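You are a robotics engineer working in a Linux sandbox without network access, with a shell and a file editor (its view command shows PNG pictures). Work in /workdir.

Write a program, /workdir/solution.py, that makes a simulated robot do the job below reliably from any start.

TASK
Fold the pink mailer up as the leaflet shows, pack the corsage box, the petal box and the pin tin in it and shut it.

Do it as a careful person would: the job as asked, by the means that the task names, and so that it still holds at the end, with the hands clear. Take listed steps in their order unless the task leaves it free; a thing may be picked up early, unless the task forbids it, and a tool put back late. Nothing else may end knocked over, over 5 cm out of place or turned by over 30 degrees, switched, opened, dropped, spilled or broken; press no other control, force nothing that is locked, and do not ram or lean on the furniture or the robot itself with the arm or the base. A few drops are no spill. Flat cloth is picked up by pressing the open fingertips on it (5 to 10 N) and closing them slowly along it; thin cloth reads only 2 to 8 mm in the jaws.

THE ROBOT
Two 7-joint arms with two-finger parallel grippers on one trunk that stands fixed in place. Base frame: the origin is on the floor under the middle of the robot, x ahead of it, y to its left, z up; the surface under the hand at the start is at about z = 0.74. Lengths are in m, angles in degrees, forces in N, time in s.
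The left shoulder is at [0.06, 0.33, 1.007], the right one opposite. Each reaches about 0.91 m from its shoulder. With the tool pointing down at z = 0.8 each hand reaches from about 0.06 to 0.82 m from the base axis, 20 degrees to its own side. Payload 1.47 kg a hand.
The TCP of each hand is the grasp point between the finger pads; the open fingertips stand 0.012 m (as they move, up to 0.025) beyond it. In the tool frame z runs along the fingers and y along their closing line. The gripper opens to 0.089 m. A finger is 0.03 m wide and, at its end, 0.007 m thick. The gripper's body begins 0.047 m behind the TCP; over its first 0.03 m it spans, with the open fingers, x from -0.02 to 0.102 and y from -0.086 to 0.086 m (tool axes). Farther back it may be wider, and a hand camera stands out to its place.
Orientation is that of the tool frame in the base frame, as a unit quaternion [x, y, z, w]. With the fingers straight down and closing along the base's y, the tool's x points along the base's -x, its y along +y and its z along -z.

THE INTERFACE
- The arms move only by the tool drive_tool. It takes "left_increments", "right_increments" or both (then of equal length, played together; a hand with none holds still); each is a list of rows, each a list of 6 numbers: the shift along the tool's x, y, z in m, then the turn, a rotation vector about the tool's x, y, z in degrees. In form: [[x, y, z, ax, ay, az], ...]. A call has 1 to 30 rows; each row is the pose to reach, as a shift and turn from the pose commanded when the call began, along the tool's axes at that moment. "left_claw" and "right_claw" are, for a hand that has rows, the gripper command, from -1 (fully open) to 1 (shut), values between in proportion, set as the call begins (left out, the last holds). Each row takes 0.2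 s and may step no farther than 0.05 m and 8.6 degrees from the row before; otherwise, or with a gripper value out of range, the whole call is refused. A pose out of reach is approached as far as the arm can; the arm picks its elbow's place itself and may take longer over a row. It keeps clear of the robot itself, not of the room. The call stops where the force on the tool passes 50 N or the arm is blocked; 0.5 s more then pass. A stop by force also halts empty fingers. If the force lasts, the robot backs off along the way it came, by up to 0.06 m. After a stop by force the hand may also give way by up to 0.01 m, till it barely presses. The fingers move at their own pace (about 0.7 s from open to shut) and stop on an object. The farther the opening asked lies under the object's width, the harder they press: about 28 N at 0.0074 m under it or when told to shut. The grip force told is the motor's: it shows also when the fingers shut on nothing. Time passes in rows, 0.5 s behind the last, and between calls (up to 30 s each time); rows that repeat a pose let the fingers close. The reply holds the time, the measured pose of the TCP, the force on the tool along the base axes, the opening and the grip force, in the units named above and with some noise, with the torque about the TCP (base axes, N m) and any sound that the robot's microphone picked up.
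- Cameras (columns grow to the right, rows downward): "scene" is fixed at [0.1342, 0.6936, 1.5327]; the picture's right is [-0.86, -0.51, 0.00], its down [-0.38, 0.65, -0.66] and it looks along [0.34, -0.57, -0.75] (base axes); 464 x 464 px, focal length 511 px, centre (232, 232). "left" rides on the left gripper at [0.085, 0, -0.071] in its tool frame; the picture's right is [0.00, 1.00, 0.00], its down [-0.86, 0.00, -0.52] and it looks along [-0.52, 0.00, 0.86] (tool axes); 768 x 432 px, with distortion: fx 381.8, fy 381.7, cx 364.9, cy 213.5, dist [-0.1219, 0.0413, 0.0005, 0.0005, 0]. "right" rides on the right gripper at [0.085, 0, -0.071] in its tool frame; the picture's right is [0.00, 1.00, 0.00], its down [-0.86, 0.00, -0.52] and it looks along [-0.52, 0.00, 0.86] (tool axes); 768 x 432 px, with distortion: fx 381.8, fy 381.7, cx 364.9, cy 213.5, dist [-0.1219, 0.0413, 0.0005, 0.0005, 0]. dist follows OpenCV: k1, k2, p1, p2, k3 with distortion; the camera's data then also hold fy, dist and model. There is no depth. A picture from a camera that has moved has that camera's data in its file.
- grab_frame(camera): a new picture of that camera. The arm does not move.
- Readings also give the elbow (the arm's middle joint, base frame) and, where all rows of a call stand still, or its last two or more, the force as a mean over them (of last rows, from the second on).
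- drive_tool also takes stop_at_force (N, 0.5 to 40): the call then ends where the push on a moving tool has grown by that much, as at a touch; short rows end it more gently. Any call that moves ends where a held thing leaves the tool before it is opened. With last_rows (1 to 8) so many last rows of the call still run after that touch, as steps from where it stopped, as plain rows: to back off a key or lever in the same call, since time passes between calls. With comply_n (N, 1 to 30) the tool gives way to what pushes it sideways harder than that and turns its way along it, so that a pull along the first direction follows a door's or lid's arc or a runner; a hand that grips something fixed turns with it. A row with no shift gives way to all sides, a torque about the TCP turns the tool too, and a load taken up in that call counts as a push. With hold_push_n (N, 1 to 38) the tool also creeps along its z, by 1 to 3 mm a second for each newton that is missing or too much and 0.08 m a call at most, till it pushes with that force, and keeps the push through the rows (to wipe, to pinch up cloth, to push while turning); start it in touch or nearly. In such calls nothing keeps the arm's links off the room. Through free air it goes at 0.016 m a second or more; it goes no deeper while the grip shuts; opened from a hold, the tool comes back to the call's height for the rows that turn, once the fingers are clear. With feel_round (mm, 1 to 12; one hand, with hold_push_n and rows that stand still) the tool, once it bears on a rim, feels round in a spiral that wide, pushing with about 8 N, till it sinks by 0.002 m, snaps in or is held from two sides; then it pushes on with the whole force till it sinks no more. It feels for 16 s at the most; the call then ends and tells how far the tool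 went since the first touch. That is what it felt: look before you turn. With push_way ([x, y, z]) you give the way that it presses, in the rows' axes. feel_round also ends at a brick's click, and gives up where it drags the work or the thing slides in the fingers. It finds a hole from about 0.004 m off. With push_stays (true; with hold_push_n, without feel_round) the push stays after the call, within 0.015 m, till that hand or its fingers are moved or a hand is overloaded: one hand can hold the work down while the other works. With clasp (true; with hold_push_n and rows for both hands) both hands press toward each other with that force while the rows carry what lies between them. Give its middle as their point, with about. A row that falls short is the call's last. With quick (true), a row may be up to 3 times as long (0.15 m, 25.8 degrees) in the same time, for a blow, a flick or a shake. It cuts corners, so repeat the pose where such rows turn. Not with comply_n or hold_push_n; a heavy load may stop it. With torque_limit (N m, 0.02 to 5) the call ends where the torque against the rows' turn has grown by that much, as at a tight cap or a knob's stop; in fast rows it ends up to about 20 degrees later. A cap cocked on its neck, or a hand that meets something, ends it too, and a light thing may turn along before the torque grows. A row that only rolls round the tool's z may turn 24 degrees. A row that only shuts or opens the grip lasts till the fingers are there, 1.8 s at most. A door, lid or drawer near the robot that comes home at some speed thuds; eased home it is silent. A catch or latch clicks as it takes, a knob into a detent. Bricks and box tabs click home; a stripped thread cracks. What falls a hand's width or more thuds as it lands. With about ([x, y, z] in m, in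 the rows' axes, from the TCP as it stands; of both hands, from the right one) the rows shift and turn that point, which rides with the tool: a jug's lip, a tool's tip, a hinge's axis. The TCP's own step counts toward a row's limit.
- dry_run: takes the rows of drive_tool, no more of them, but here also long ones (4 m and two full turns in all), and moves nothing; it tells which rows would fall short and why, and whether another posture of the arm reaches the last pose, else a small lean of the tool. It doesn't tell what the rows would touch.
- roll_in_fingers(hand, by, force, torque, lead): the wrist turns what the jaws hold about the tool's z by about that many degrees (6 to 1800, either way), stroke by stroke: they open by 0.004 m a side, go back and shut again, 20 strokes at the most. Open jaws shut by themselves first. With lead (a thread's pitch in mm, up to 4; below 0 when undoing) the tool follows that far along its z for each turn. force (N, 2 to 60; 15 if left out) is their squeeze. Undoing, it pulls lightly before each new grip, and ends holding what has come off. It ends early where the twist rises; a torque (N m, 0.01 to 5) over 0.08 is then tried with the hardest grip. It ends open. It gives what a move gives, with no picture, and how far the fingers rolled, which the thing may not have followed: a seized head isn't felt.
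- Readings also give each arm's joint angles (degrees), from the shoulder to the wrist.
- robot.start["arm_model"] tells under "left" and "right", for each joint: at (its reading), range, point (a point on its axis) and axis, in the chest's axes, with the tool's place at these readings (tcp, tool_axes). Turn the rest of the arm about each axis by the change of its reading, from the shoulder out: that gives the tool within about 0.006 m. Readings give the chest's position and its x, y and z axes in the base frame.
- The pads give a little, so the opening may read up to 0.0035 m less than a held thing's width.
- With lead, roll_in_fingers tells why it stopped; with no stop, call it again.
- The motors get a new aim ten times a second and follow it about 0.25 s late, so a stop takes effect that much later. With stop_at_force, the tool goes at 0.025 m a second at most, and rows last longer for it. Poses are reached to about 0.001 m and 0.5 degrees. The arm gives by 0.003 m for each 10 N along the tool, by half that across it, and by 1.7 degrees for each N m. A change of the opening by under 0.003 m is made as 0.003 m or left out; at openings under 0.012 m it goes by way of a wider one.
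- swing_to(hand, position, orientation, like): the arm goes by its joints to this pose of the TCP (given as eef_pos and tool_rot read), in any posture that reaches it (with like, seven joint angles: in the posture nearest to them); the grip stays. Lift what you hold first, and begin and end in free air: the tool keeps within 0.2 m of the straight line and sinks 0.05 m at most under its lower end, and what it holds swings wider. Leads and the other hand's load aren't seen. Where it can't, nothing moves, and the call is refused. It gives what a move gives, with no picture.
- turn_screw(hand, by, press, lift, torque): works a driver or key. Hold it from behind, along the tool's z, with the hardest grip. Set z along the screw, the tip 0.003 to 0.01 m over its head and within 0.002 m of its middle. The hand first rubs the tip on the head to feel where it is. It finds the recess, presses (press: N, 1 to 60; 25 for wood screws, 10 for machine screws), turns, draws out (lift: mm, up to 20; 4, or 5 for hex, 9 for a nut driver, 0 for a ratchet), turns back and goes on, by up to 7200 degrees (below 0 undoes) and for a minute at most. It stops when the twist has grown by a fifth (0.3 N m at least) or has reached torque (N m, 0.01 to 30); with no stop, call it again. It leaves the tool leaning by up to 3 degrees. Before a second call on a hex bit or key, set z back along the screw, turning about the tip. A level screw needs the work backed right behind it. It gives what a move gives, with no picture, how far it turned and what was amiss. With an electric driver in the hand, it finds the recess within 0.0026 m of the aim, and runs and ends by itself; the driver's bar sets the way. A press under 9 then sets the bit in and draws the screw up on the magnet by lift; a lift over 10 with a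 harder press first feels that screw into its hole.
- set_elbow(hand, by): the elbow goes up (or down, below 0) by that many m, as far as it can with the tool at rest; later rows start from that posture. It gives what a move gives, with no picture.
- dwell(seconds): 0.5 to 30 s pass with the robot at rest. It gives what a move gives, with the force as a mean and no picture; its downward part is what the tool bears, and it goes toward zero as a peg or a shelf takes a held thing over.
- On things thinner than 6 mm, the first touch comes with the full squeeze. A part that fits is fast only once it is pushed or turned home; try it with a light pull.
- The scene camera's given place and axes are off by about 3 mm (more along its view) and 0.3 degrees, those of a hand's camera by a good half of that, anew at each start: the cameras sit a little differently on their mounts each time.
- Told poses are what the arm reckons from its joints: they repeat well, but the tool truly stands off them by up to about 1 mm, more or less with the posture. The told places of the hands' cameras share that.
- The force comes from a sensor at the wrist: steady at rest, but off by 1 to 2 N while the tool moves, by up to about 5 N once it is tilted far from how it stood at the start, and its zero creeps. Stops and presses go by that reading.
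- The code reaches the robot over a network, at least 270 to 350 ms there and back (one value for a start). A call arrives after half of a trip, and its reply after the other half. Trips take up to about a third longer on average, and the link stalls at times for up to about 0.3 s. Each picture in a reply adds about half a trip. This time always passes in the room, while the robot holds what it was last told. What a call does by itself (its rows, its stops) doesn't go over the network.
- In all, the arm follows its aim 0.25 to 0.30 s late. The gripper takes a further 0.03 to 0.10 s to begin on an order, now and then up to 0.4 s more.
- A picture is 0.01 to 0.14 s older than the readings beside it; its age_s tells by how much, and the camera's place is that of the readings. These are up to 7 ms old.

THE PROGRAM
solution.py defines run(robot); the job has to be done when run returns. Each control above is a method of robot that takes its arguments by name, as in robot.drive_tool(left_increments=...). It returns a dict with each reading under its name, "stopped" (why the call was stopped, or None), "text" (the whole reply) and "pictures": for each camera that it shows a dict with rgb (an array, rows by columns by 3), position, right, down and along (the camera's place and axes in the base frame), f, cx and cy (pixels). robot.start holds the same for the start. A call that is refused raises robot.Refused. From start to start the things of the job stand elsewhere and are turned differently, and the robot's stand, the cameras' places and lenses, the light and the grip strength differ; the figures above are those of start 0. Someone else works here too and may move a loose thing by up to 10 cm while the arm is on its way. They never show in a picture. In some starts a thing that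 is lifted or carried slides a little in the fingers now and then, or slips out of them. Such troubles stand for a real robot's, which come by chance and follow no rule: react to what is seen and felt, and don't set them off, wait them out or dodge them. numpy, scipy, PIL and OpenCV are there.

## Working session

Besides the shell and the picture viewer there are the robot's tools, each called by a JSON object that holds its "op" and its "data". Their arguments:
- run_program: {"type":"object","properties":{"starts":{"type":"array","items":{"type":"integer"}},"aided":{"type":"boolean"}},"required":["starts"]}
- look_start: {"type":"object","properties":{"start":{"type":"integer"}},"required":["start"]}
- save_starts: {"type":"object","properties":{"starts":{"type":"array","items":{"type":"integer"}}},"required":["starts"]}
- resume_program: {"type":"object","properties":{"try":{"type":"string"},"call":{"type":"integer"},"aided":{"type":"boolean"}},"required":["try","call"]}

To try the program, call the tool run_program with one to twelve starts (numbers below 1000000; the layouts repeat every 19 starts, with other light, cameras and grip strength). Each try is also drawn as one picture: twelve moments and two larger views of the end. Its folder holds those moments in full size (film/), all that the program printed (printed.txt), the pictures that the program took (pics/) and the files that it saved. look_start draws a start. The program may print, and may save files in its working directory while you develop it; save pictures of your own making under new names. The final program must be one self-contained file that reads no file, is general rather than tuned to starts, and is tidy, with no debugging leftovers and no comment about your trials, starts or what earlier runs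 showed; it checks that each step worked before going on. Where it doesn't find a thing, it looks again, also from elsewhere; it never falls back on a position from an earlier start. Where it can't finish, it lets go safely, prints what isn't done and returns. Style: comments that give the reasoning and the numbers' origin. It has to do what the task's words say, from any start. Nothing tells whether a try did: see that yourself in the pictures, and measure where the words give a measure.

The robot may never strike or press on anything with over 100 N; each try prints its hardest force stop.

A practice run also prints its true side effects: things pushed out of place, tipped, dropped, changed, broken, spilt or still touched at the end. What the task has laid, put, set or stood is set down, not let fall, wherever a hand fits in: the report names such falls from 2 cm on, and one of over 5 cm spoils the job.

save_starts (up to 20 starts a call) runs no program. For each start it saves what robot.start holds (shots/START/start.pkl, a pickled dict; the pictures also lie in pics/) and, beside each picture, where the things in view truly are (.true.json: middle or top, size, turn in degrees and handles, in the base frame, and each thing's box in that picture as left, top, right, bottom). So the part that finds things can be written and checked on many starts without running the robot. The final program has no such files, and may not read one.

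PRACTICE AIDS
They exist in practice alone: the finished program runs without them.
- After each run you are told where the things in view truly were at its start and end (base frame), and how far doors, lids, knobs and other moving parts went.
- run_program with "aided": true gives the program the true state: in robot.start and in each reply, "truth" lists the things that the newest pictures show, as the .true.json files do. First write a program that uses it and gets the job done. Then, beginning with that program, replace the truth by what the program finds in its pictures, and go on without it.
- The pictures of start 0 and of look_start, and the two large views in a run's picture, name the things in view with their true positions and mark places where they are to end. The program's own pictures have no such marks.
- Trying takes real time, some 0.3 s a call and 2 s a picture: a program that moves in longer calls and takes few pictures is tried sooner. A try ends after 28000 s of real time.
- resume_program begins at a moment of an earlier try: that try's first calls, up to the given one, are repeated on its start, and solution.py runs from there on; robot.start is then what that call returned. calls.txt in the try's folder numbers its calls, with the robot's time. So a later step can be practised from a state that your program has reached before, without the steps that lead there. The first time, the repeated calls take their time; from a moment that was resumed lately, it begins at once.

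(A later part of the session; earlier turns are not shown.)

```bash
cd /workdir && cat fin/g_flat.py fin/h_walls.py
```

```text
# ---------------------------------------------------------------- the flat blank

def note_things(job, views):
    for name, item in ITEMS.items():
        found = [f for f in (find_item(v, item) for v in views) if f and f['whole'] and f['match'] > 0.8]
        if found:
            job.things[name] = max(found, key=lambda f: f['match'] + 0.1 * f['near'])


def over_blank(job, shift=(0, 0, 0)):
    """Both cameras above the blank, as far as the arms reach, looking back over its front half at the table's edge."""
    def above(s):
        p = V(min(job.box.o[0] + 0.07, 0.6), job.box.o[1] + 0.12 * s, TABLE + 0.22) + shift
        return [Pose(p - V(*cs(job.heading(s, p)), 0) * max(0, beyond_reach(s, p) + 0.03), 0)]

    job.both(above(1), above(-1), openings={1: 0, -1: 0})


def survey(job):
    """Finds the things, the blank and the table's edge, and picks the line on which to work."""
    views = [job.view(camera, job.robot.start) for camera in job.mounts]
    job.swing(-1, Pose((0.42, -0.24, TABLE + 0.27), 0))
    job.swing(1, Pose((0.45, 0.32, TABLE + 0.27), 0))
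    note_things(job, views)
    for x, y in ((0.6, -0.2), (0.45, -0.3), (0.6, -0.05)):
        if len(job.things) == len(ITEMS):
            break
        job.go(-1, Pose((x, y, TABLE + 0.3), 0))
        note_things(job, [job.view('right'), job.view('scene')])
    if len(job.things) < len(ITEMS):
        raise GiveUp('not found: ' + ', '.join(set(ITEMS) - set(job.things)))

    # The board under the things reaches 0.07 m beyond them, and the blank is 0.24 m to each side.
    y = max(0.2, max(f['y'] for f in job.things.values()) + 0.07 + 0.245)
    for shift in ((0, 0, 0), (-0.04, 0.03, 0.06), (0.03, -0.03, 0.1)):
        job.state = search_mailer([job.view(camera) for camera in job.mounts], {})
        over_blank(job, shift)
        views = [job.view(HAND[s]) for s in HAND]
        job.edge = table_edge(views, y)
        if job.fit(views) and job.edge:
            return
    raise GiveUp("the blank or the table's edge was not found")


def slide_blank(job, goal):
    """Slides and turns the blank with a shut hand pressed on each side flap. Card grips the table about
    as well as the fingertips do, so it follows only 0.75 of their shift and half of their turn."""
    for _ in range(7):
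        over_blank(job)
        M = job.look()
        if np.linalg.norm(M.o - goal.o) < 0.008 and abs(M.psi - goal.psi) < 3:
            return M
        shift, turn = goal.o - M.o, goal.psi - M.psi
        spots = {s: M.vec(*0.137 * cs(90 * s + np.clip(turn, -28, 28)), 0) for s in HAND}
        if abs(turn) > 15:                              # turned first, where the left arm has room
            shift[0] = max(shift[0], 0.39 - M.o[0])
        if beyond_reach(-1, M.o + spots[-1]) > 0:       # the left hand draws it nearer by the front wall
            turn, spots = 0, {1: M.vec(-0.093, 0, 0)}
            job.go(-1, job.aim[-1].moved((-0.05, -0.2, 0)))
        part = 1 / max(1, abs(turn) / 27, np.linalg.norm(shift) / 0.13)     # at most what keeps the fingers on the flaps
        shift, turn = shift * part, turn * part

        def finger(s, k, z):
            """At part k of the stroke; it starts back by half of what it will slip."""
            return Pose(M.pt(0, 0, z) + (k - 0.125) / 0.75 * shift + spin((0, 0, 1), (k - 0.25) / 0.5 * turn) @ spots[s], 0, at=TIP)

        job.play({s: job.line(job.aim[s], [finger(s, 0, 0.08), finger(s, 0, 0.008)]) for s in spots})
        # Aimed 4.5 mm below the card's face, the arm presses with about 9 N.
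        n = math.ceil(max(np.linalg.norm(finger(s, 1, 0).p - finger(s, 0, 0).p) for s in spots) / 0.006)
        job.play({s: [finger(s, 0, z) for z in (0.004, 0.002, 0, -0.0015, -0.0015)]
                  + [finger(s, i / n, -0.0015) for i in range(1, n + 1)]
                  + [finger(s, 1, z) for z in (-0.0015, 0.01, 0.04, 0.07)] for s in spots})
        job.state.update(x=M.o[0] + shift[0], y=M.o[1] + shift[1], psi=M.psi + turn)
    raise Hitch('the blank does not follow the fingers')


def at_edge(job, gap):
    """The blank's frame when its front edge lies this far behind the table's."""
    return Frame(*job.edge.pt(0.125 + gap, 0, 0)[:2], job.edge.psi)


def calibrate(job):
    """The cameras sit up to 3 mm off their told places. Seen from opposite sides and
    two heights, the blank shows by how much."""
    M = slide_blank(job, at_edge(job, 0.008))
    views = [job.view(HAND[s]) for s in HAND]
    for x, y, z, az, lean in ((0.06, 0.21, 0.14, -90, 10), (0.07, 0.14, 0.17, -165, 0)):
        job.both(*([M.pose((x, y * s, z), az * s, (0, lean * s))] for s in HAND))
        views += [job.view(HAND[s]) for s in HAND]
    mounts = [job.mounts[HAND[s]] for s in HAND]
    before = [m.copy() for m in mounts]
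    state, _, share, _ = fit_edges(views, job.state, {'x': 0.01, 'y': 0.01, 'psi': 3}, mounts)
    edge = table_edge(views[:4], job.edge.o[1])
    if share < 0.8 or not edge:
        for m, old in zip(mounts, before):
            m[:] = old
        raise Hitch('the pictures of the blank disagree')
    job.state, job.edge, job.calibrated = state, edge, True


def on_front_wall(angle, height, y):
    """A point on the front wall's outer face, this far from its hinge, at this fold angle."""
    c, s = cs(angle)
    return V(-0.0615 - height * c - CARD / 2 * s, y, CARD / 2 + height * s - CARD / 2 * c)


def lift_front(job):
    """No finger gets under flat card on a table. So the left hand slides the front wall 13 mm over the
    table's edge, onto a waiting finger of the right, which scoops it up, pinches it and bends it upright."""
    M = job.box
    if M.gap(at_edge(job, 0.008)) > 0.014:
        M = slide_blank(job, at_edge(job, 0.008))
    F = Frame(*job.edge.pt(0.125 - 0.013, job.edge.local(M.o)[1], 0)[:2], job.edge.psi)
    w = 0.03

    def pinching(angle):
        return F.pose((-0.0615, -0.06, 0.0535), 90, (0, -15)).turned(F.vec(0, 1, 0), angle - 90, F.pt(-0.0615, 0, CARD / 2))

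    def scooping(angle, tilt, depth):
        return pinching(tilt).put(F.pt(*on_front_wall(angle, 0.063, -0.06)), (0, -w / 2, tip_z(w) - depth))

    def pressing(z):
        return Pose(M.pt(0, -0.03, z), -45, (15, 10), TIP)

    wait = scooping(0, 52, 0.008)
    job.both([pressing(0.16).moved((0, 0.12, 0)), pressing(0.06), pressing(0.008)],
             [wait.moved((0.06, -0.12, 0.12)), wait.up(0.06), wait.up(0.02)], openings={1: 0, -1: w})
    job.go(-1, wait, step=0.004, touch=4)
    job.go(1, pressing(-0.001), pressing(-0.001).moved(F.vec(-F.local(M.o)[0] / 0.6 - 0.008, 0, 0)), step=0.003)
    job.go(-1, *(scooping(*k) for k in ((8, 46, 0.009), (16, 40, 0.012), (28, 40, 0.022), (40, 40, 0.035))),
           step=0.004, turn=3)
    job.play({-1: job.line(job.aim[-1], [pinching(40)], 0.004) + [pinching(40)] * 3}, {-1: 0})
    job.pinch(-1, 'front wall')
    job.state.update(x=F.o[0], front=45)
    job.go(1, job.aim[1].up(0.02), watch_pose(F, 1))
    job.go(-1, *(pinching(a).up(0.008 * min(1, (a - 40) / 50)) for a in [*range(45, 106, 5), 90]))

    # From x = 0.39 on, a hand fits between the front wall and the robot's trunk.
    x = max(0.39, at_edge(job, 0.003).o[0])
    job.go(-1, job.aim[-1].up(0.008), job.aim[-1].moved((x - F.o[0] - 0.01, 0, 0.008)), step=0.015)
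    job.release(-1, 0.04, job.aim[-1].up(0.06))
    job.state.update(x=x + 0.01)
    job.park(-1)
    job.look({'front': 50}, {'front': (0, 90)})


def crease_front(job, deepest):
    """A fold keeps 0.69 of what it is bent beyond 30 degrees, so the wall must go to 160 to stay upright.
    The left hand pins the floor while a shut right finger bends the wall down to the height given."""
    if job.box.o[0] < 0.37:
        slide_blank(job, Frame(0.4, job.edge.o[1], 0))
    M = job.box

    def pinning(z):
        return M.pose((0.04, 0, z), -90, (20, 20), TIP)

    def bending(angle):
        p = on_front_wall(angle, 0.05, -0.02) + V(0, 0, 0.004 * np.clip((angle - 100) / 40, 0, 1))
        return M.pose(p, 90, (-np.clip(170 - angle, 20, 35), -10), (0, 0.006, tip_z(0)))

    first = bending(max(20, job.angle('front') - 20))
    upright = M.pose((-0.05, -0.12, 0.17), 90, (0, -10))    # by this way round the wrist never stands straight
    job.both([pinning(0.1), pinning(0.012)],
             [upright, first.moved(M.vec(-0.02, -0.02, 0.1)), first.moved(M.vec(-0.02, 0, 0.06)), first.moved(M.vec(-0.02, 0, 0.01)), first],
             openings={1: 0, -1: 0})
    job.go(1, pinning(-0.001), step=0.003)
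    job.go(-1, *(bending(a) for a in np.arange(max(20, job.angle('front') - 20), 161, 5)))
    for angle in range(166, 192, 3):       # the arm gives, so the measured height decides
        job.go(-1, bending(angle))
        if job.pose(-1).about(job.aim[-1].at).p[2] < TABLE + deepest or job.push(-1) > 32:
            break
    job.go(-1, *(bending(a) for a in range(angle - 10, 69, -10)), bending(70).up(0.06))
    job.both([pinning(0.012), pinning(0.1), watch_pose(M, 1)], [upright, watch_pose(M, -1)])
    # The ears meet the side flaps on the way down and stay bent back.
    job.look({'front': 87, 'L front ear': -36, 'R front ear': -36}, {'front': (40, 110)})


# ---------------------------------------------------------------- back wall, ears and side walls

def lifting_pose(M, s):
    """A deeper hold on the front wall than hold_pose, to lift the blank by."""
    return M.pose((-0.0615, 0.05 * s, 0.045), -90 * s, (0, 25 * s))


def fold_back(job, deepest):
    """The left hand works the back wall by the lid's wing. If the blank still lies flat, the right
    hand first lifts it into a ramp so that the wing can be reached. With the lid kept upright, the
    wall is then pressed down to 160 degrees, till the grip is at the height given."""
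    M = job.hold(-1, 0, lifting_pose)
    P, axis, front_hinge = job.aim[-1], M.vec(0, 1, 0), M.pt(-0.0615, 0, CARD / 2)
    LIFT = 0.17                                        # leaves room for the gripper under the wing
    ramp = -math.degrees(math.asin(LIFT / 0.3635))     # the flap's end stays on the table

    def lifted(h):
        return P.turned(axis, 12 * h / LIFT, front_hinge).up(h)

    def wing(h, floor, wall, lid, along=0.058):
        """The grip on the wing; floor, wall and lid are angles against the table."""
        hinge = front_hinge + V(0, 0, h) + sum(M.vec(size * cs(a)[0], 0, size * cs(a)[1])
                                               for size, a in ((0.123, floor), (0.063, wall)))
        return Pose(hinge + M.vec(along, 0.092, 0), M.psi, M.vec(0, 72, 0)[:2]).back(0.026).turned(axis, -lid, hinge)

    def move(a, b, n):
        steps = np.linspace(a, b, n + 1)[1:]
        job.play({1: job.line(job.aim[1], [wing(*k) for k in steps]), -1: [lifted(k[0]) for k in steps]})
        return b

    if job.angle('back') < 45:
        at = (LIFT, ramp, ramp, ramp, 0.058)
        near = wing(*at).back(0.055).up(-0.018)
        job.both([near.moved((0, 0.02, 0.08))], [P.up(0.03), lifted(LIFT)], step=0.03, openings={1: 0.04})
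        job.go(1, near)
        job.go(1, wing(*at).up(-0.004), wing(*at), step=0.01)
        job.pinch(1, 'wing')
        at = move(at, (0.07, -3, 0, 2, 0.058), 8)
        at = move(at, (0, 0, 40, 42, 0.058), 10)
        job.state.update({'back': 45, 'L wing': 8})
    else:
        at = (0, 0, job.angle('back'), job.lid_angle, 0.058)
        job.go(1, wing(*at).back(0.07), opening=0.05)
        job.go(1, wing(*at), step=0.015)
        job.pinch(1, 'wing')
    at = move(at, (0, 0, 85, 85, 0.058), 9)
    at = move(at, (0, 0, 150, 85, 0.058), 13)
    job.state.update({'back': 80, 'lid': -25, 'L back ear': -36, 'R back ear': -36})
    for wall in range(156, 200, 4):
        at = move(at, (0, 0, wall, 85, 0.058), 2)
        if job.pose(1).tcp[2] < TABLE + deepest or job.push(1) > 45:
            break

    # The wing has crept some 4 mm in the pads. The lid's fold, bent back meanwhile, is
    # bent 15 degrees forward, so that the lid stands nearly upright by itself.
    at = move(at, (0, 0, 90, 85, 0.054), 14)
    at = move(at, (0, 0, 82, 97, 0.054), 3)
    move(at, (0, 0, 88, 78, 0.054), 4)
    job.release(1, 0.045, job.aim[1].back(0.07), job.aim[1].back(0.12).up(0.04))
    job.swing(1, watch_pose(M, 1))
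    job.let_go()
    job.go(-1, hold_pose(M, -1).up(0.13))
    job.look({'back': 86, 'lid': -8}, {'back': (40, 100), 'lid': (-45, 15)})


# The finger's lean along x and y for each angle of an ear, chosen to keep the
# gripper's body off the lid's wing (back ear, +1) and off the front wall (front ear, -1).
EAR_LEANS = {1: np.array([(-15, 15, 50), (0, 12, 50), (45, -8, 45), (90, -16, 32), (130, -18, 18), (165, -20, 10)]),
             -1: np.array([(-65, -10, 0), (0, -10, 5), (45, -6, 18), (90, 0, 22), (130, 8, 16), (165, 12, 10)])}


EAR_IN = 72    # an ear at this angle is pushed the rest of the way by the side wall


def ear_name(s, end):
    return '%s %s ear' % (SIDE[s], 'back' if end > 0 else 'front')


def ear_pose(M, s, end, angle):
    """A shut fingertip on the outer face of an ear, 36 mm from its hinge."""
    table, (c, sn) = EAR_LEANS[end], cs(angle)
    P = M.pose((0, 0, 0), -145 * s, (np.interp(angle, table[:, 0], table[:, 1]), s * np.interp(angle, table[:, 0], table[:, 2])))
    along, inward = M.vec(-end * sn, s * c, 0), M.vec(-end * c, -s * sn, 0)
    half = 0.015 * abs(inward @ P.R[:, 0]) + 0.006 * abs(inward @ P.R[:, 1]) + CARD / 2
    return P.put(M.pt(end * 0.0615, s * 0.0999, 0.019) + 0.036 * along - half * inward, TIP)


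def fold_ears(job, s):
    """Pushes both ears of a side far enough in that they spring back to 83 degrees."""
    M = job.hold(-s)
    for end, goal in ((1, 172), (-1, 164)):
        name = ear_name(s, end)
        if job.angle(name) >= EAR_IN:
            continue
        if job.angle(name) > 40:
            goal += 7         # it has been pushed before, and not far enough
        start = EAR_LEANS[end][0, 0]
        A = ear_pose(M, s, end, start)
        if end > 0:
            job.go(s, *(A.moved(M.vec(0.05, y * s, z)) for y, z in ((0.07, 0.07), (0.04, 0.015), (0.006, 0))), opening=0)
        else:
            job.go(s, A.up(0.085), A.up(0.06), opening=0)
        job.go(s, A, step=0.015)
        job.go(s, *(ear_pose(M, s, end, a) for a in np.linspace(start, goal, 21)), step=0.012)
        job.state[name] = 83
        job.go(s, *(ear_pose(M, s, end, a) for a in np.linspace(goal, goal - 90, 7)), step=0.015)
        job.go(s, job.aim[s].back(0.02), job.aim[s].back(0.02).up(0.07))
    job.park(s)
    job.look(sweeps={ear_name(s, end): (-45, 115) for end in (1, -1)})


def raise_side(job, s):
    """The holding hand tips the box so that this side's flap leaves the table; a finger goes
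    under it and bends it up to 95 degrees, from where it springs back to 42."""
    M = job.hold(-s, 0)
    P, outer = job.aim[-s], SIDE[s] + ' outer'
    # The box rolls on the far flap's end while that lies flat, else on the floor's edge.
    pivot, roll = (0.225, 11) if job.angle(SIDE[-s] + ' outer') < 20 else (0.104, 13.5)

    def tipped(part):
        return P.turned(M.vec(1, 0, 0), s * roll * part, M.pt(0, -s * pivot, 0))

    def under(angle):
        (c, sn), reach = cs(angle), np.interp(angle, (20, 60), (0.118, 0.095))
        return M.pose((-0.02, s * (0.1032 + reach * c + 0.002 * sn), CARD / 2 + reach * sn - 0.002 * c), 0,
                      (-22, s * np.interp(angle, (30, 90), (52, 25))), (0, s * 0.006, tip_z(0)))

    beside = under(20).moved(M.vec(0, 0.045 * s, 0.004))
    job.play({s: job.line(job.aim[s], [beside.up(0.09), beside]), -s: [tipped(k / 8) for k in range(9)]}, {s: 0})
    job.go(s, under(20), step=0.02)
    job.play({s: [under(20 + 2 * k) for k in range(1, 9)], -s: [tipped(k / 8) for k in range(7, -1, -1)] + [P.up(-0.004)]})
    job.state[outer] = 42
    job.go(s, *(under(a) for a in range(40, 96, 5)), step=0.012)
    job.go(s, *(under(a) for a in range(85, 29, -10)), *(under(35).moved(M.vec(0, 0.05 * s, z)) for z in (0, 0.07)))
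    job.park(s)
    job.look(sweeps={outer: (0, 70)})


def square_back(job, s):
    """Under the lid's weight the back wall sags by some degrees, and its ears then stand too high for the
    side walls to roll over. A push on the wing from behind brings it back, and its fold's friction keeps it."""
    M = job.hold(-s)
    lid = job.angle('lid') + 5         # the lid's own fold gives about that much

    def behind(back, y=0.135):
        x = 0.0615 + 0.063 * cs(back)[0] + 0.066 * cs(back + lid)[0] + 0.011
        return M.pose((x, s * y, 0.13), 0, (5, s * 45), TIP)

    clear = behind(job.angle('back') - 12)
    job.go(s, M.pose((0.06, s * 0.21, 0.16), 0, (5, s * 45), TIP), clear.moved(M.vec(0, s * 0.055, 0)), clear, opening=0)
    job.go(s, behind(88), step=0.012)
    job.go(s, behind(76), behind(76, 0.19), M.pose((0.04, s * 0.22, 0.16), 0, (5, s * 45), TIP), step=0.025)
    job.park(s)
    job.look({'back': 87})


def roll_side(job, s):
    """With the fingers 46 mm apart, the outer one pushes the flap upright and over the ears, and the
    inner one takes it down inside. Shutting then lays it against the outer wall, and a press on
    the wall's top seats its two tabs, each with a click."""
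    M = job.hold(-s)
    w, clicks = 0.046, job.clicks

    def inner(y, z, lean=0, opening=w):
        return M.pose((-0.014, s * y, z), 0, (-28, s * lean), (0, s * opening / 2, tip_z(opening)))

    def rising(angle):
        c, sn = cs(angle)
        return inner(0.1032 + 0.1 * c + 0.009 * sn, CARD / 2 + 0.1 * sn - 0.004 * c, np.interp(angle, (32, 90), (38, 20)))

    def over(angle):
        c, sn = cs(angle)
        return inner(0.1 + 0.04 * c + 0.008 * sn, 0.07 + 0.034 * sn, (180 - angle) / 4.5)

    def on_top(x, z):
        return M.pose((x, s * 0.0998, z), 0, (-28, 0), TIP)

    job.go(s, rising(32).moved(M.vec(0, 0.06 * s, 0.08)), rising(32).moved(M.vec(0, 0.045 * s, 0)), opening=w)
    job.go(s, *(rising(a) for a in (32, 45, 60, 75, 88)), step=0.012)
    job.go(s, *(over(a) for a in range(105, 181, 15)), step=0.006)
    job.state.update({SIDE[s] + ' outer': 78, SIDE[s] + ' top': 44, SIDE[s] + ' inner': 17})
    job.go(s, inner(0.11 - w, 0.06), inner(0.11 - w, 0.05), inner(0.1065 - w, 0.026), step=0.005)
    if job.push(s) > 18:
        raise Hitch('a finger came down on the wall')
    # The hand rises as it shuts, so that the inner wall's tabs don't catch on the floor.
    for opening, z in ((0.033, 0.026), (0.02, 0.028), (0, 0.031), (0, 0.034), (0, 0.037), (0, 0.04)):
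        P = inner(0.1055 - max(opening, 0.0105), z, 0, max(opening, 0.0105))
        if job.grip(s, opening, P) < 0.0115:
            break
    try:
        job.go(s, P.up(-0.016), step=0.0015, touch=12)
    except Slip:
        pass                  # the pads are meant to slide down the wall here
    job.release(s, 0.025, P.up(0.065))
    for x in (0.008, -0.025, 0.022):
        job.go(s, on_top(x, 0.095), on_top(x, 0.095), on_top(x, 0.082), step=0.01, opening=0)
        job.go(s, on_top(x, 0.055), step=0.0015, touch=18)
        job.go(s, on_top(x, 0.1))
        if job.tabs[s] + job.clicks - clicks >= 2:
            break
    job.tabs[s] += job.clicks - clicks
    job.park(s)
    if job.tabs[s]:
        job.look({SIDE[s] + ' ' + part: 90 for part in ('outer', 'top', 'inner', 'front ear', 'back ear')})
    else:
        job.look(sweeps={SIDE[s] + ' ' + part: (0, 110) for part in ('outer', 'top', 'inner')})
```

```bash
cd /workdir && cat fin/d_find.py fin/i_pack.py; cat dev/dbg.py; ls runs | tail -8
```

```text
# ---------------------------------------------------------------- finding things

def find_mailer(views, state, spread, sweeps=None):
    """Fits the model from the expected state, and again after a search on areas that reaches
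    much farther. Hinges in `sweeps` are then tried over their whole given range, so that a
    fold that failed is seen as it is. Returns state, errors, share that agrees, count."""
    layers = [shrunk(v.pink - 0.6 * v.wood - 0.25 * v.free, 4) for v in views]
    steps = {k: 0.04 if k in ('x', 'y') else 12 for k, d in spread.items() if k in ('x', 'y', 'psi') or d > 6}
    rough, _ = climb(lambda s: area_score(views, layers, faces(s), 4), state, steps, 3)
    fit = max((fit_edges(views, s, spread) for s in (state, rough)), key=lambda f: agreement(views, f[0]))
    state = fit[0]
    for key, (low, high) in (sweeps or {}).items():
        state = max([state] + [{**state, key: a} for a in np.arange(low, high, 4.0)], key=lambda s: agreement(views, s))
    if state is not fit[0]:
        fit = max(fit, fit_edges(views, state, spread), key=lambda f: agreement(views, f[0]))
    return fit


def search_mailer(views, state):
    """A rough place for the mailer, in its present shape, anywhere within reach."""
    layers = [shrunk(v.pink - 0.6 * v.wood - 0.25 * v.free, 8) for v in views]

    def score(s):
        return area_score(views, layers, faces(s), 8)

    grid = [{**state, 'x': x, 'y': y, 'psi': psi} for x in np.arange(0.3, 0.65, 0.08)
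            for y in np.arange(-0.1, 0.45, 0.08) for psi in range(-90, 91, 30)]
    seeds = sorted(grid, key=score)[-6:]
    return max((climb(score, s, {'x': 0.03, 'y': 0.03, 'psi': 12}, 2) for s in seeds), key=lambda r: r[1])[0]


def table_edge(views, y):
    """The table's front edge near y as a Frame on it, from where the wood ends; None if unseen."""
    xs, ys = np.arange(0.14, 0.42, 0.001), y + np.arange(-0.3, 0.3, 0.005)
    X, Y = np.meshgrid(xs, ys)
    points = []
    for v in views:
        uv, depth = v.project(np.stack([X, Y, np.full(X.shape, TABLE)], -1))
        seen = v.inside(uv, 2) & (depth > 0.02) & (v.sample(v.free, uv) > 0.9)
        top = v.sample(v.wood * (v.light > -0.75).astype(np.float32), uv)
        rest = np.maximum(top, v.sample(v.pink * (v.light > -0.4).astype(np.float32), uv))
        for row_y, t, r, ok in zip(ys, top, rest, seen):
            # wood for 8 mm behind the edge, neither wood nor card for 15 mm before it
            rises = [i for i in np.flatnonzero((t[1:] > 0.5) & (t[:-1] <= 0.5)) if 18 <= i < len(xs) - 10
                     and ok[i - 18:i + 10].all() and t[i + 2:i + 10].mean() > 0.7 and r[i - 17:i - 2].mean() < 0.25]
            if rises:
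                i = rises[0]
                points.append((xs[i] + 0.001 * (0.5 - t[i]) / (t[i + 1] - t[i]), row_y - y))
    if len(points) < 25:
        return None
    x, dy = np.array(points).T
    line = V(0, np.median(x))
    for band in (0.02, 0.006, 0.003):
        near = abs(x - np.polyval(line, dy)) < band
        if near.sum() < 20:
            return None
        line = np.polyfit(dy[near], x[near], 1)
    return Frame(line[1], y, -math.degrees(math.atan(line[0])))


GROUND = TABLE + 0.0045    # things lie on the board (6 mm) or on the box's floor (3 mm)


class Item:
    """Something to pack: its size, its colour against the wood, and its place in the box."""

    def __init__(self, size, colour, y, lean, round_=False):
        (self.length, self.width, self.height), self.colour, self.y, self.lean = size, colour, y, lean
        self.round = round_
        if round_:
            self.base = np.array([cs(a) * self.width / 2 for a in range(0, 360, 20)])
        else:
            self.base = np.array([(1, 1), (1, -1), (-1, -1), (-1, 1)]) * V(self.length, self.width) / 2

    def faces(self, state):
        xy = self.base @ spin((0, 0, 1), state['psi'])[:2, :2].T + (state['x'], state['y'])
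        low, high = (np.c_[xy, np.full(len(xy), GROUND + z)] for z in (0, self.height))
        return [high] + [np.array([low[i - 1], low[i], high[i], high[i - 1]]) for i in range(len(xy))]

    def mask(self, view):
        """Its colour, with the print on it filled in."""
        found = (self.colour(view.a, view.b, view.light) & (view.free > 0)).astype(np.uint8)
        found = cv2.morphologyEx(found, cv2.MORPH_OPEN, np.ones((2, 2), np.uint8))
        return cv2.morphologyEx(found, cv2.MORPH_CLOSE, np.ones((5, 5), np.uint8))


def is_white(a, b, light):
    return (a < -0.06) & (a + b > 0.02) & (light > -0.5)


def is_red(a, b, light):
    """Dark red lies at a = 0.7; its gold border and its rim are taken in from there."""
    near = cv2.dilate((a > 0.55).astype(np.uint8), np.ones((9, 9), np.uint8)) > 0
    return near & (a > 0.3) & (light > -2.2)


def is_green(a, b, light):
    """The tin is glossy, and pales to (-0.26, 0.2) where it mirrors the lamp."""
    return (a < -0.14) & (a + b < 0.02) & (light > -2.2)


# In the order of packing. They lie side by side within 0.077 m of the middle,
# since the lid's wings come down beside them. The outer two go in with the wrist
# leaning toward the middle, which keeps the knuckles off the side walls.
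ITEMS = {'corsage box': Item((0.08, 0.05, 0.02), is_white, -0.048, 8),
         'petal box': Item((0.075, 0.045, 0.018), is_red, 0.054, -12),
         'pin tin': Item((0.045, 0.045, 0.017), is_green, 0.004, 0, round_=True)}


def find_item(view, item):
    """Where the item lies, or None. 'match' is the overlap of its outline with its colour patch,
    'whole' whether all of it is in the picture, and 'near' whether the camera is within 0.5 m."""
    count, labels, stats, middles = cv2.connectedComponentsWithStats(item.mask(view))
    best = None
    for k in np.flatnonzero(stats[1:, cv2.CC_STAT_AREA] > 40) + 1:
        p = view.on_plane(middles[k], GROUND + item.height)[0]
        if not (0.15 < p[0] < 0.8 and abs(p[1]) < 0.6) or view.project(p)[1] < 0.03:
            continue
        patch = np.zeros(labels.shape, np.uint8)
        cv2.fillConvexPoly(patch, cv2.convexHull(cv2.findNonZero((labels == k).astype(np.uint8))), 1)
        state = {'x': p[0], 'y': p[1], 'psi': 0}
        if not 0.3 < patch.sum() / (view.outline(item.faces(state)).sum() + 1) < 2:
            continue
        free = view.free > 0

        def match(s):
            drawn = view.outline(item.faces(s)).astype(bool) & free
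            return np.count_nonzero(drawn & (patch > 0)) / np.count_nonzero(drawn | (patch > 0) & free)

        steps = {'x': 0.004, 'y': 0.004}
        if not item.round:
            state = max(({**state, 'psi': a} for a in range(0, 180, 15)), key=match)
            steps['psi'] = 6
        state, overlap = climb(match, state, steps, 3)
        if overlap > 0.6 and (best is None or overlap > best['match']):
            whole = view.inside(view.project(np.concatenate(item.faces(state)))[0]).all()
            best = {**state, 'match': overlap, 'whole': whole, 'near': view.project(p)[1] < 0.5}
    return best


# ---------------------------------------------------------------- packing

def corners_in_box(job, name):
    return job.box.local(ITEMS[name].faces(job.things[name])[0])


def is_inside(job, name):
    return (abs(corners_in_box(job, name).mean(0)[:2]) < (0.06, 0.1)).all()


def is_packed(job, name):
    """In the box, clear of where the wings and the flap come down, and leaving the tin its room."""
    if name not in job.things or not is_inside(job, name):
        return False
    item, c = ITEMS[name], corners_in_box(job, name)
    (x, low, _), (_, high, _) = c.min(0), c.max(0)
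    tin = ITEMS['pin tin']
    return x > -0.051 and low > -0.078 and high < 0.084 and (item is tin or max(low - tin.y, tin.y - high) > 0.0215)


def gate(M, at=TIP):
    """Beside the box, where the hand may turn without meeting the lid's wing."""
    return M.pose((-0.03, -0.25, 0.13), 135, at=at)


def look_into_box(job):
    M = job.box
    job.go(-1, M.pose((-0.03, 0, 0.17), 180), opening=0.08)
    view = job.view('right')
    if not job.fit([view, job.view('left')]):
        raise Hitch('the mailer is not seen as expected')
    job.things = {name: f for name, f in job.things.items() if not is_inside(job, name)}
    note_things(job, [view])


def hunt(job, name):
    """Looks for a thing that is not where it was: in the box, then over the table on the right."""
    job.things.pop(name, None)
    job.go(-1, gate(job.box).up(0.04), opening=0.08)
    look_into_box(job)
    job.go(-1, gate(job.box).up(0.04))
    y = job.box.o[1]
    for x, dy, az in ((0.43, -0.27, 90), (0.43, -0.45, 90), (0.6, -0.35, 0), (0.3, -0.35, 150), (0.55, -0.55, 90)):
        if name in job.things:
            return
        job.go(-1, Pose((x, y + dy, TABLE + 0.27), az))
        note_things(job, [job.view('right'), job.view('scene')])
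    if name not in job.things:
        raise GiveUp('the %s can no longer be found' % name)


def grasp_pose(job, name):
    """Fingertips at the level of the table, to either side of the thing's width."""
    item, f, M = ITEMS[name], job.things[name], job.box
    at, p = (0, 0, tip_z(item.width)), V(f['x'], f['y'], TABLE)
    if is_inside(job, name):
        az = M.psi + (90 if item.round else 180 + wrap(f['psi'] - M.psi, 180))
        lean = 0 if item.round else np.interp(M.local(p)[1], (-0.05, -0.02, 0.02, 0.055), (8, 0, 0, -12))
        return Pose(p, az, M.vec(0, lean, 0)[:2], at)
    middle = job.heading(-1, p) + 60
    return Pose(p, 90 if item.round else middle + wrap(f['psi'] - middle, 180), at=at)


def pack(job, name):
    """The right hand takes a thing from wherever it lies and sets it down in its place in the box."""
    item = ITEMS[name]
    job.let_go()
    job.park(1)
    for _ in range(4):
        if name not in job.things:
            hunt(job, name)
            if is_packed(job, name):
                return
        inside, (x, y, _) = is_inside(job, name), corners_in_box(job, name).mean(0)
        if not inside and y > -0.19 and abs(x) < 0.2:      # the gripper needs room beside the box
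            job.park(-1)
            job.drag(1, job.box.o[0], job.box.o[1] + y + 0.21)
            job.park(1)
            job.look()
        G = grasp_pose(job, name)
        way = [gate(job.box).up(0.04)] if inside != (job.box.local(job.aim[-1].tcp)[1] > -0.12) else []
        job.go(-1, *way, G.up(0.14), opening=0.08)
        job.sync(-1)
        seen = find_item(job.view('right'), item)
        job.things.pop(name)
        if seen:
            job.things[name] = seen
            if seen['whole'] and math.hypot(seen['x'] - G.p[0], seen['y'] - G.p[1]) < 0.025:
                break
    else:
        raise Hitch('the %s is not seen under the hand' % name)

    # It may lie on the board, the table or the box's floor, so the fingertips feel for the ground.
    G = grasp_pose(job, name)
    job.go(-1, G.up(0.1), G.up(0.04), step=0.025, opening=item.width + (0.012 if inside else 0.02))
    job.things.pop(name)
    job.go(-1, G.up(-0.003), step=0.003, touch=2.5)
    ground = job.aim[-1].p[2] - TABLE
    if ground > 0.016 and not inside:
        raise Hitch('a finger came down on the %s' % name)
    height = item.height - 0.011
    G = G.up(min(ground, 0.006) + height)
    job.go(-1, G)
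    if abs(job.grip(-1, item.width - 0.008) - item.width) > 0.004:
        raise Hitch('the fingers did not close on the %s' % name)

    def slot(M):
        """A leaning thing lands on its inner edge. The tin is gripped along x, between the other two."""
        if item.round:
            return M.pose((-0.008, item.y, CARD + height), 90, at=G.at)
        edge = -math.copysign(item.width / 2, item.y)
        return M.pose((0.002, item.y + edge, CARD), 180, (0, item.lean), (0, edge, G.at[2] + height)).about(G.at)

    try:
        D = slot(job.box)
        way = [] if inside else [D.put(gate(job.box).p, G.at)]
        job.go(-1, G.up(0.03 if inside else 0.1), *way, step=0.03)
        if not inside and not job.fit([job.view('left')]):
            raise Hitch('the mailer is not seen as expected')
        D = slot(job.box)
        job.go(-1, D.up(0.03 if inside else 0.1), D.up(0.016), step=0.03)
    except Hitch:
        if job.opening(-1) > item.width - 0.004:       # still held: back to where it came from
            job.go(-1, job.aim[-1].up(0.05), G.up(0.1), G, step=0.03)
        raise
    job.go(-1, D.up(-0.003), step=0.002, touch=3)
    job.release(-1, item.width + 0.007, job.aim[-1].back(0.03), step=0.01)
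    job.go(-1, job.aim[-1].moved(job.box.vec(-0.01, 0, 0.11)))
    look_into_box(job)


# ======== development only
import pickle, sys, traceback
LOG = {'views': [], 'fits': [], 'calls': []}
NAMES = {'front wall': 'front', 'back wall': 'back', 'lid': 'lid', 'tuck flap': 'flap'}
for _s, _n in (('left', 'L'), ('right', 'R')):
    for _a, _b in (('front ear', 'front ear'), ('back ear', 'back ear'), ('outer wall', 'outer'), ('wall top', 'top'), ('inner wall', 'inner'), ('lid wing', 'wing')): NAMES[_s + ' ' + _a] = _n + ' ' + _b
class Spy:
    def __init__(self, robot): self.r, self.start, self.Refused, self.T, self.n, self.t = robot, robot.start, robot.Refused, {}, 0, 0
    def __getattr__(self, name):
        def f(**kw):
            r = getattr(self.r, name)(**kw); self.n += 1; self.t = r.get('time', self.t)
            for t in r.get('truth', []):
                k = t['name'].replace('pink mailer ', '')
                if k == 'pink mailer': self.T.update(x=t['centre'][0], y=t['centre'][1], psi=wrap(t['yaw'] + 90), tilt=t['tilt'])
                elif k in NAMES and 'now' in t: self.T[NAMES[k]] = t['now']
                elif k in ITEMS: self.T[k] = (*t['centre'], t['yaw'], t['tilt'])
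            if name != 'grab_frame':
                LOG['calls'].append((self.n, name, kw, {k: v for k, v in r.items() if k not in ('pictures', 'truth')}))
                fr = [x for x in traceback.extract_stack() if x.name not in ('f', 'call', 'play', 'go', 'both', '<module>', 'wrapped', '<lambda>', 'grip', 'release', 'rows_clear_of_wall')][-1]
                line = '#%d t=%.0f %s:%d' % (self.n, self.t, fr.name, fr.lineno)
                for h in ('left', 'right'):
                    p = V(*r[h + '_eef_pos']); p = Frame(self.T['x'], self.T['y'], self.T['psi']).local(p) if 'x' in self.T else p
                    line += ' | %s %s F%s w%.1f' % (h[0], np.round(p * 1000).astype(int).tolist(), np.round(r[h + '_force']).astype(int).tolist(), r[h + '_opening'] * 1000)
                line += ' | ' + ' '.join('%s=%.0f' % (short(k), v) for k, v in self.T.items() if k in PANELS and abs(v) > 1.5)
                line += ' | q %s %s' % tuple(np.round(r[h + '_joint angles']).astype(int).tolist() for h in ('left', 'right')) + ' ey%.0f' % (1000 * r['right_elbow'][1]) + (' ' + name.upper() if name != 'drive_tool' else '')
                notes = [l for l in r['text'].split('\n') if l.strip() and 'joints allow' not in l and not l.startswith(('left_', 'right_', 'time', 'chest', 'truth', 'stops so far')) and 'as much as was asked' not in l]
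                with open('trace.txt', 'a') as o: o.write(line + ''.join('\n   >> ' + l for l in notes) + '\n')
                for l in notes[:2]: print('  #%d %s: %s' % (self.n, fr.name, l[:110]))
            return r
        return f
def short(k): return ''.join(w[0] for w in k.split()).upper() if ' ' in k else k
_view, _find, _calibrate = Job.view, find_mailer, calibrate
def view(self, camera, reply=None):
    v = _view(self, camera, reply); v.tag = (self.robot.n if reply is None else 0, camera)
    LOG['views'].append(dict(tag=v.tag, mount=self.mounts[camera].copy(), wood=v.wood_colour, hands=[(self.pose(s).tcp, self.pose(s).R, self.opening(s)) for s in HAND]))
    return v
Job.view = view
def find_mailer(views, state, spread, sweeps=None):
    fit = s, e, share, count = _find(views, state, spread, sweeps); T = SPY.T
    LOG['fits'].append(dict(tags=[v.tag for v in views], state=dict(state), spread=spread, sweeps=sweeps, fit=fit, truth=dict(T)))
    line = 'fit #%d q=%.2f n=%d' % (SPY.n, share, count)
    if 'x' in T:
        line += ' err %.1f %.1f %.1f' % (1e3 * (s['x'] - T['x']), 1e3 * (s['y'] - T['y']), s['psi'] - T['psi'])
        line += ''.join(' %s %.0f/%.0f' % (short(k), s.get(k, 0), T[k]) for k in PANELS if k in T and (abs(s.get(k, 0) - T[k]) > 3 or k in (sweeps or ())))
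    else: line += ' %.3f %.3f %.1f' % (s['x'], s['y'], s['psi']) + ''.join(' %s %.0f' % (short(k), s[k]) for k in (sweeps or ()))
    print(line); return fit
def logged(fn):
    def wrapped(job, *a):
        print('== %s%s #%d t=%.0f' % (fn.__name__, a if a else '', SPY.n, SPY.t))
        LOG.setdefault('jobs', {})[SPY.n] = pickle.dumps({k: v for k, v in vars(job).items() if k not in ('robot', 'last', 'aim', 'edge', 'right_arm')} | {'edge': job.edge and (*job.edge.o[:2], job.edge.psi), 'az': {s: job.aim[s].az for s in HAND}})
        if fn.__name__ in STOP_AT: raise GiveUp('stop for the test')
        r = fn(job, *a)
        if fn.__name__ == 'calibrate': print('  mounts', *[np.round(job.mounts[h] * (1e3, 1e3, 1e3, 1, 1, 1), 1) for h in HAND.values()], 'edge', np.round(job.edge.o[:2], 4), round(job.edge.psi, 1), 'err', [round(float(job.state[k] - SPY.T.get(k, 0)), 4) for k in ('x', 'y', 'psi')])
        if fn.__name__ == 'pack': print('  things', [(n[:3], np.round(job.box.local(V(f['x'], f['y'], 0))[:2] * 1000).tolist(), n in SPY.T and np.round(Frame(SPY.T['x'], SPY.T['y'], SPY.T['psi']).local(SPY.T[n][:3]) * 1000).tolist()) for n, f in job.things.items()])
        return r
    return wrapped
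for _n in 'survey calibrate lift_front crease_front fold_back fold_ears raise_side square_back roll_side pack hunt fold_lid_parts shut_lid'.split(): globals()[_n] = logged(globals()[_n])
_run = run
def run(robot):
    global SPY
    SPY = Spy(robot)
    try:
        if RESUME:
            job = Job(SPY); d = pickle.loads(RESUME[1]); SPY.n = RESUME[0]
            az = d.pop('az'); e = d.pop('edge'); vars(job).update(d); job.edge = Frame(*e)
            for s in HAND: job.aim[s].az = az[s]; job.sync(s)
            try:
                for st in RESUME[2]: globals()[st](job)
                print('done')
            except (GiveUp, Hitch) as e: print('Stopped', e)
        else: _run(SPY)
    finally: pickle.dump(LOG, open('log.pkl', 'wb'))
042_start4
043_start0
043_start8
044_start0
044_start8
045_start0
046_start0
046_start8
```

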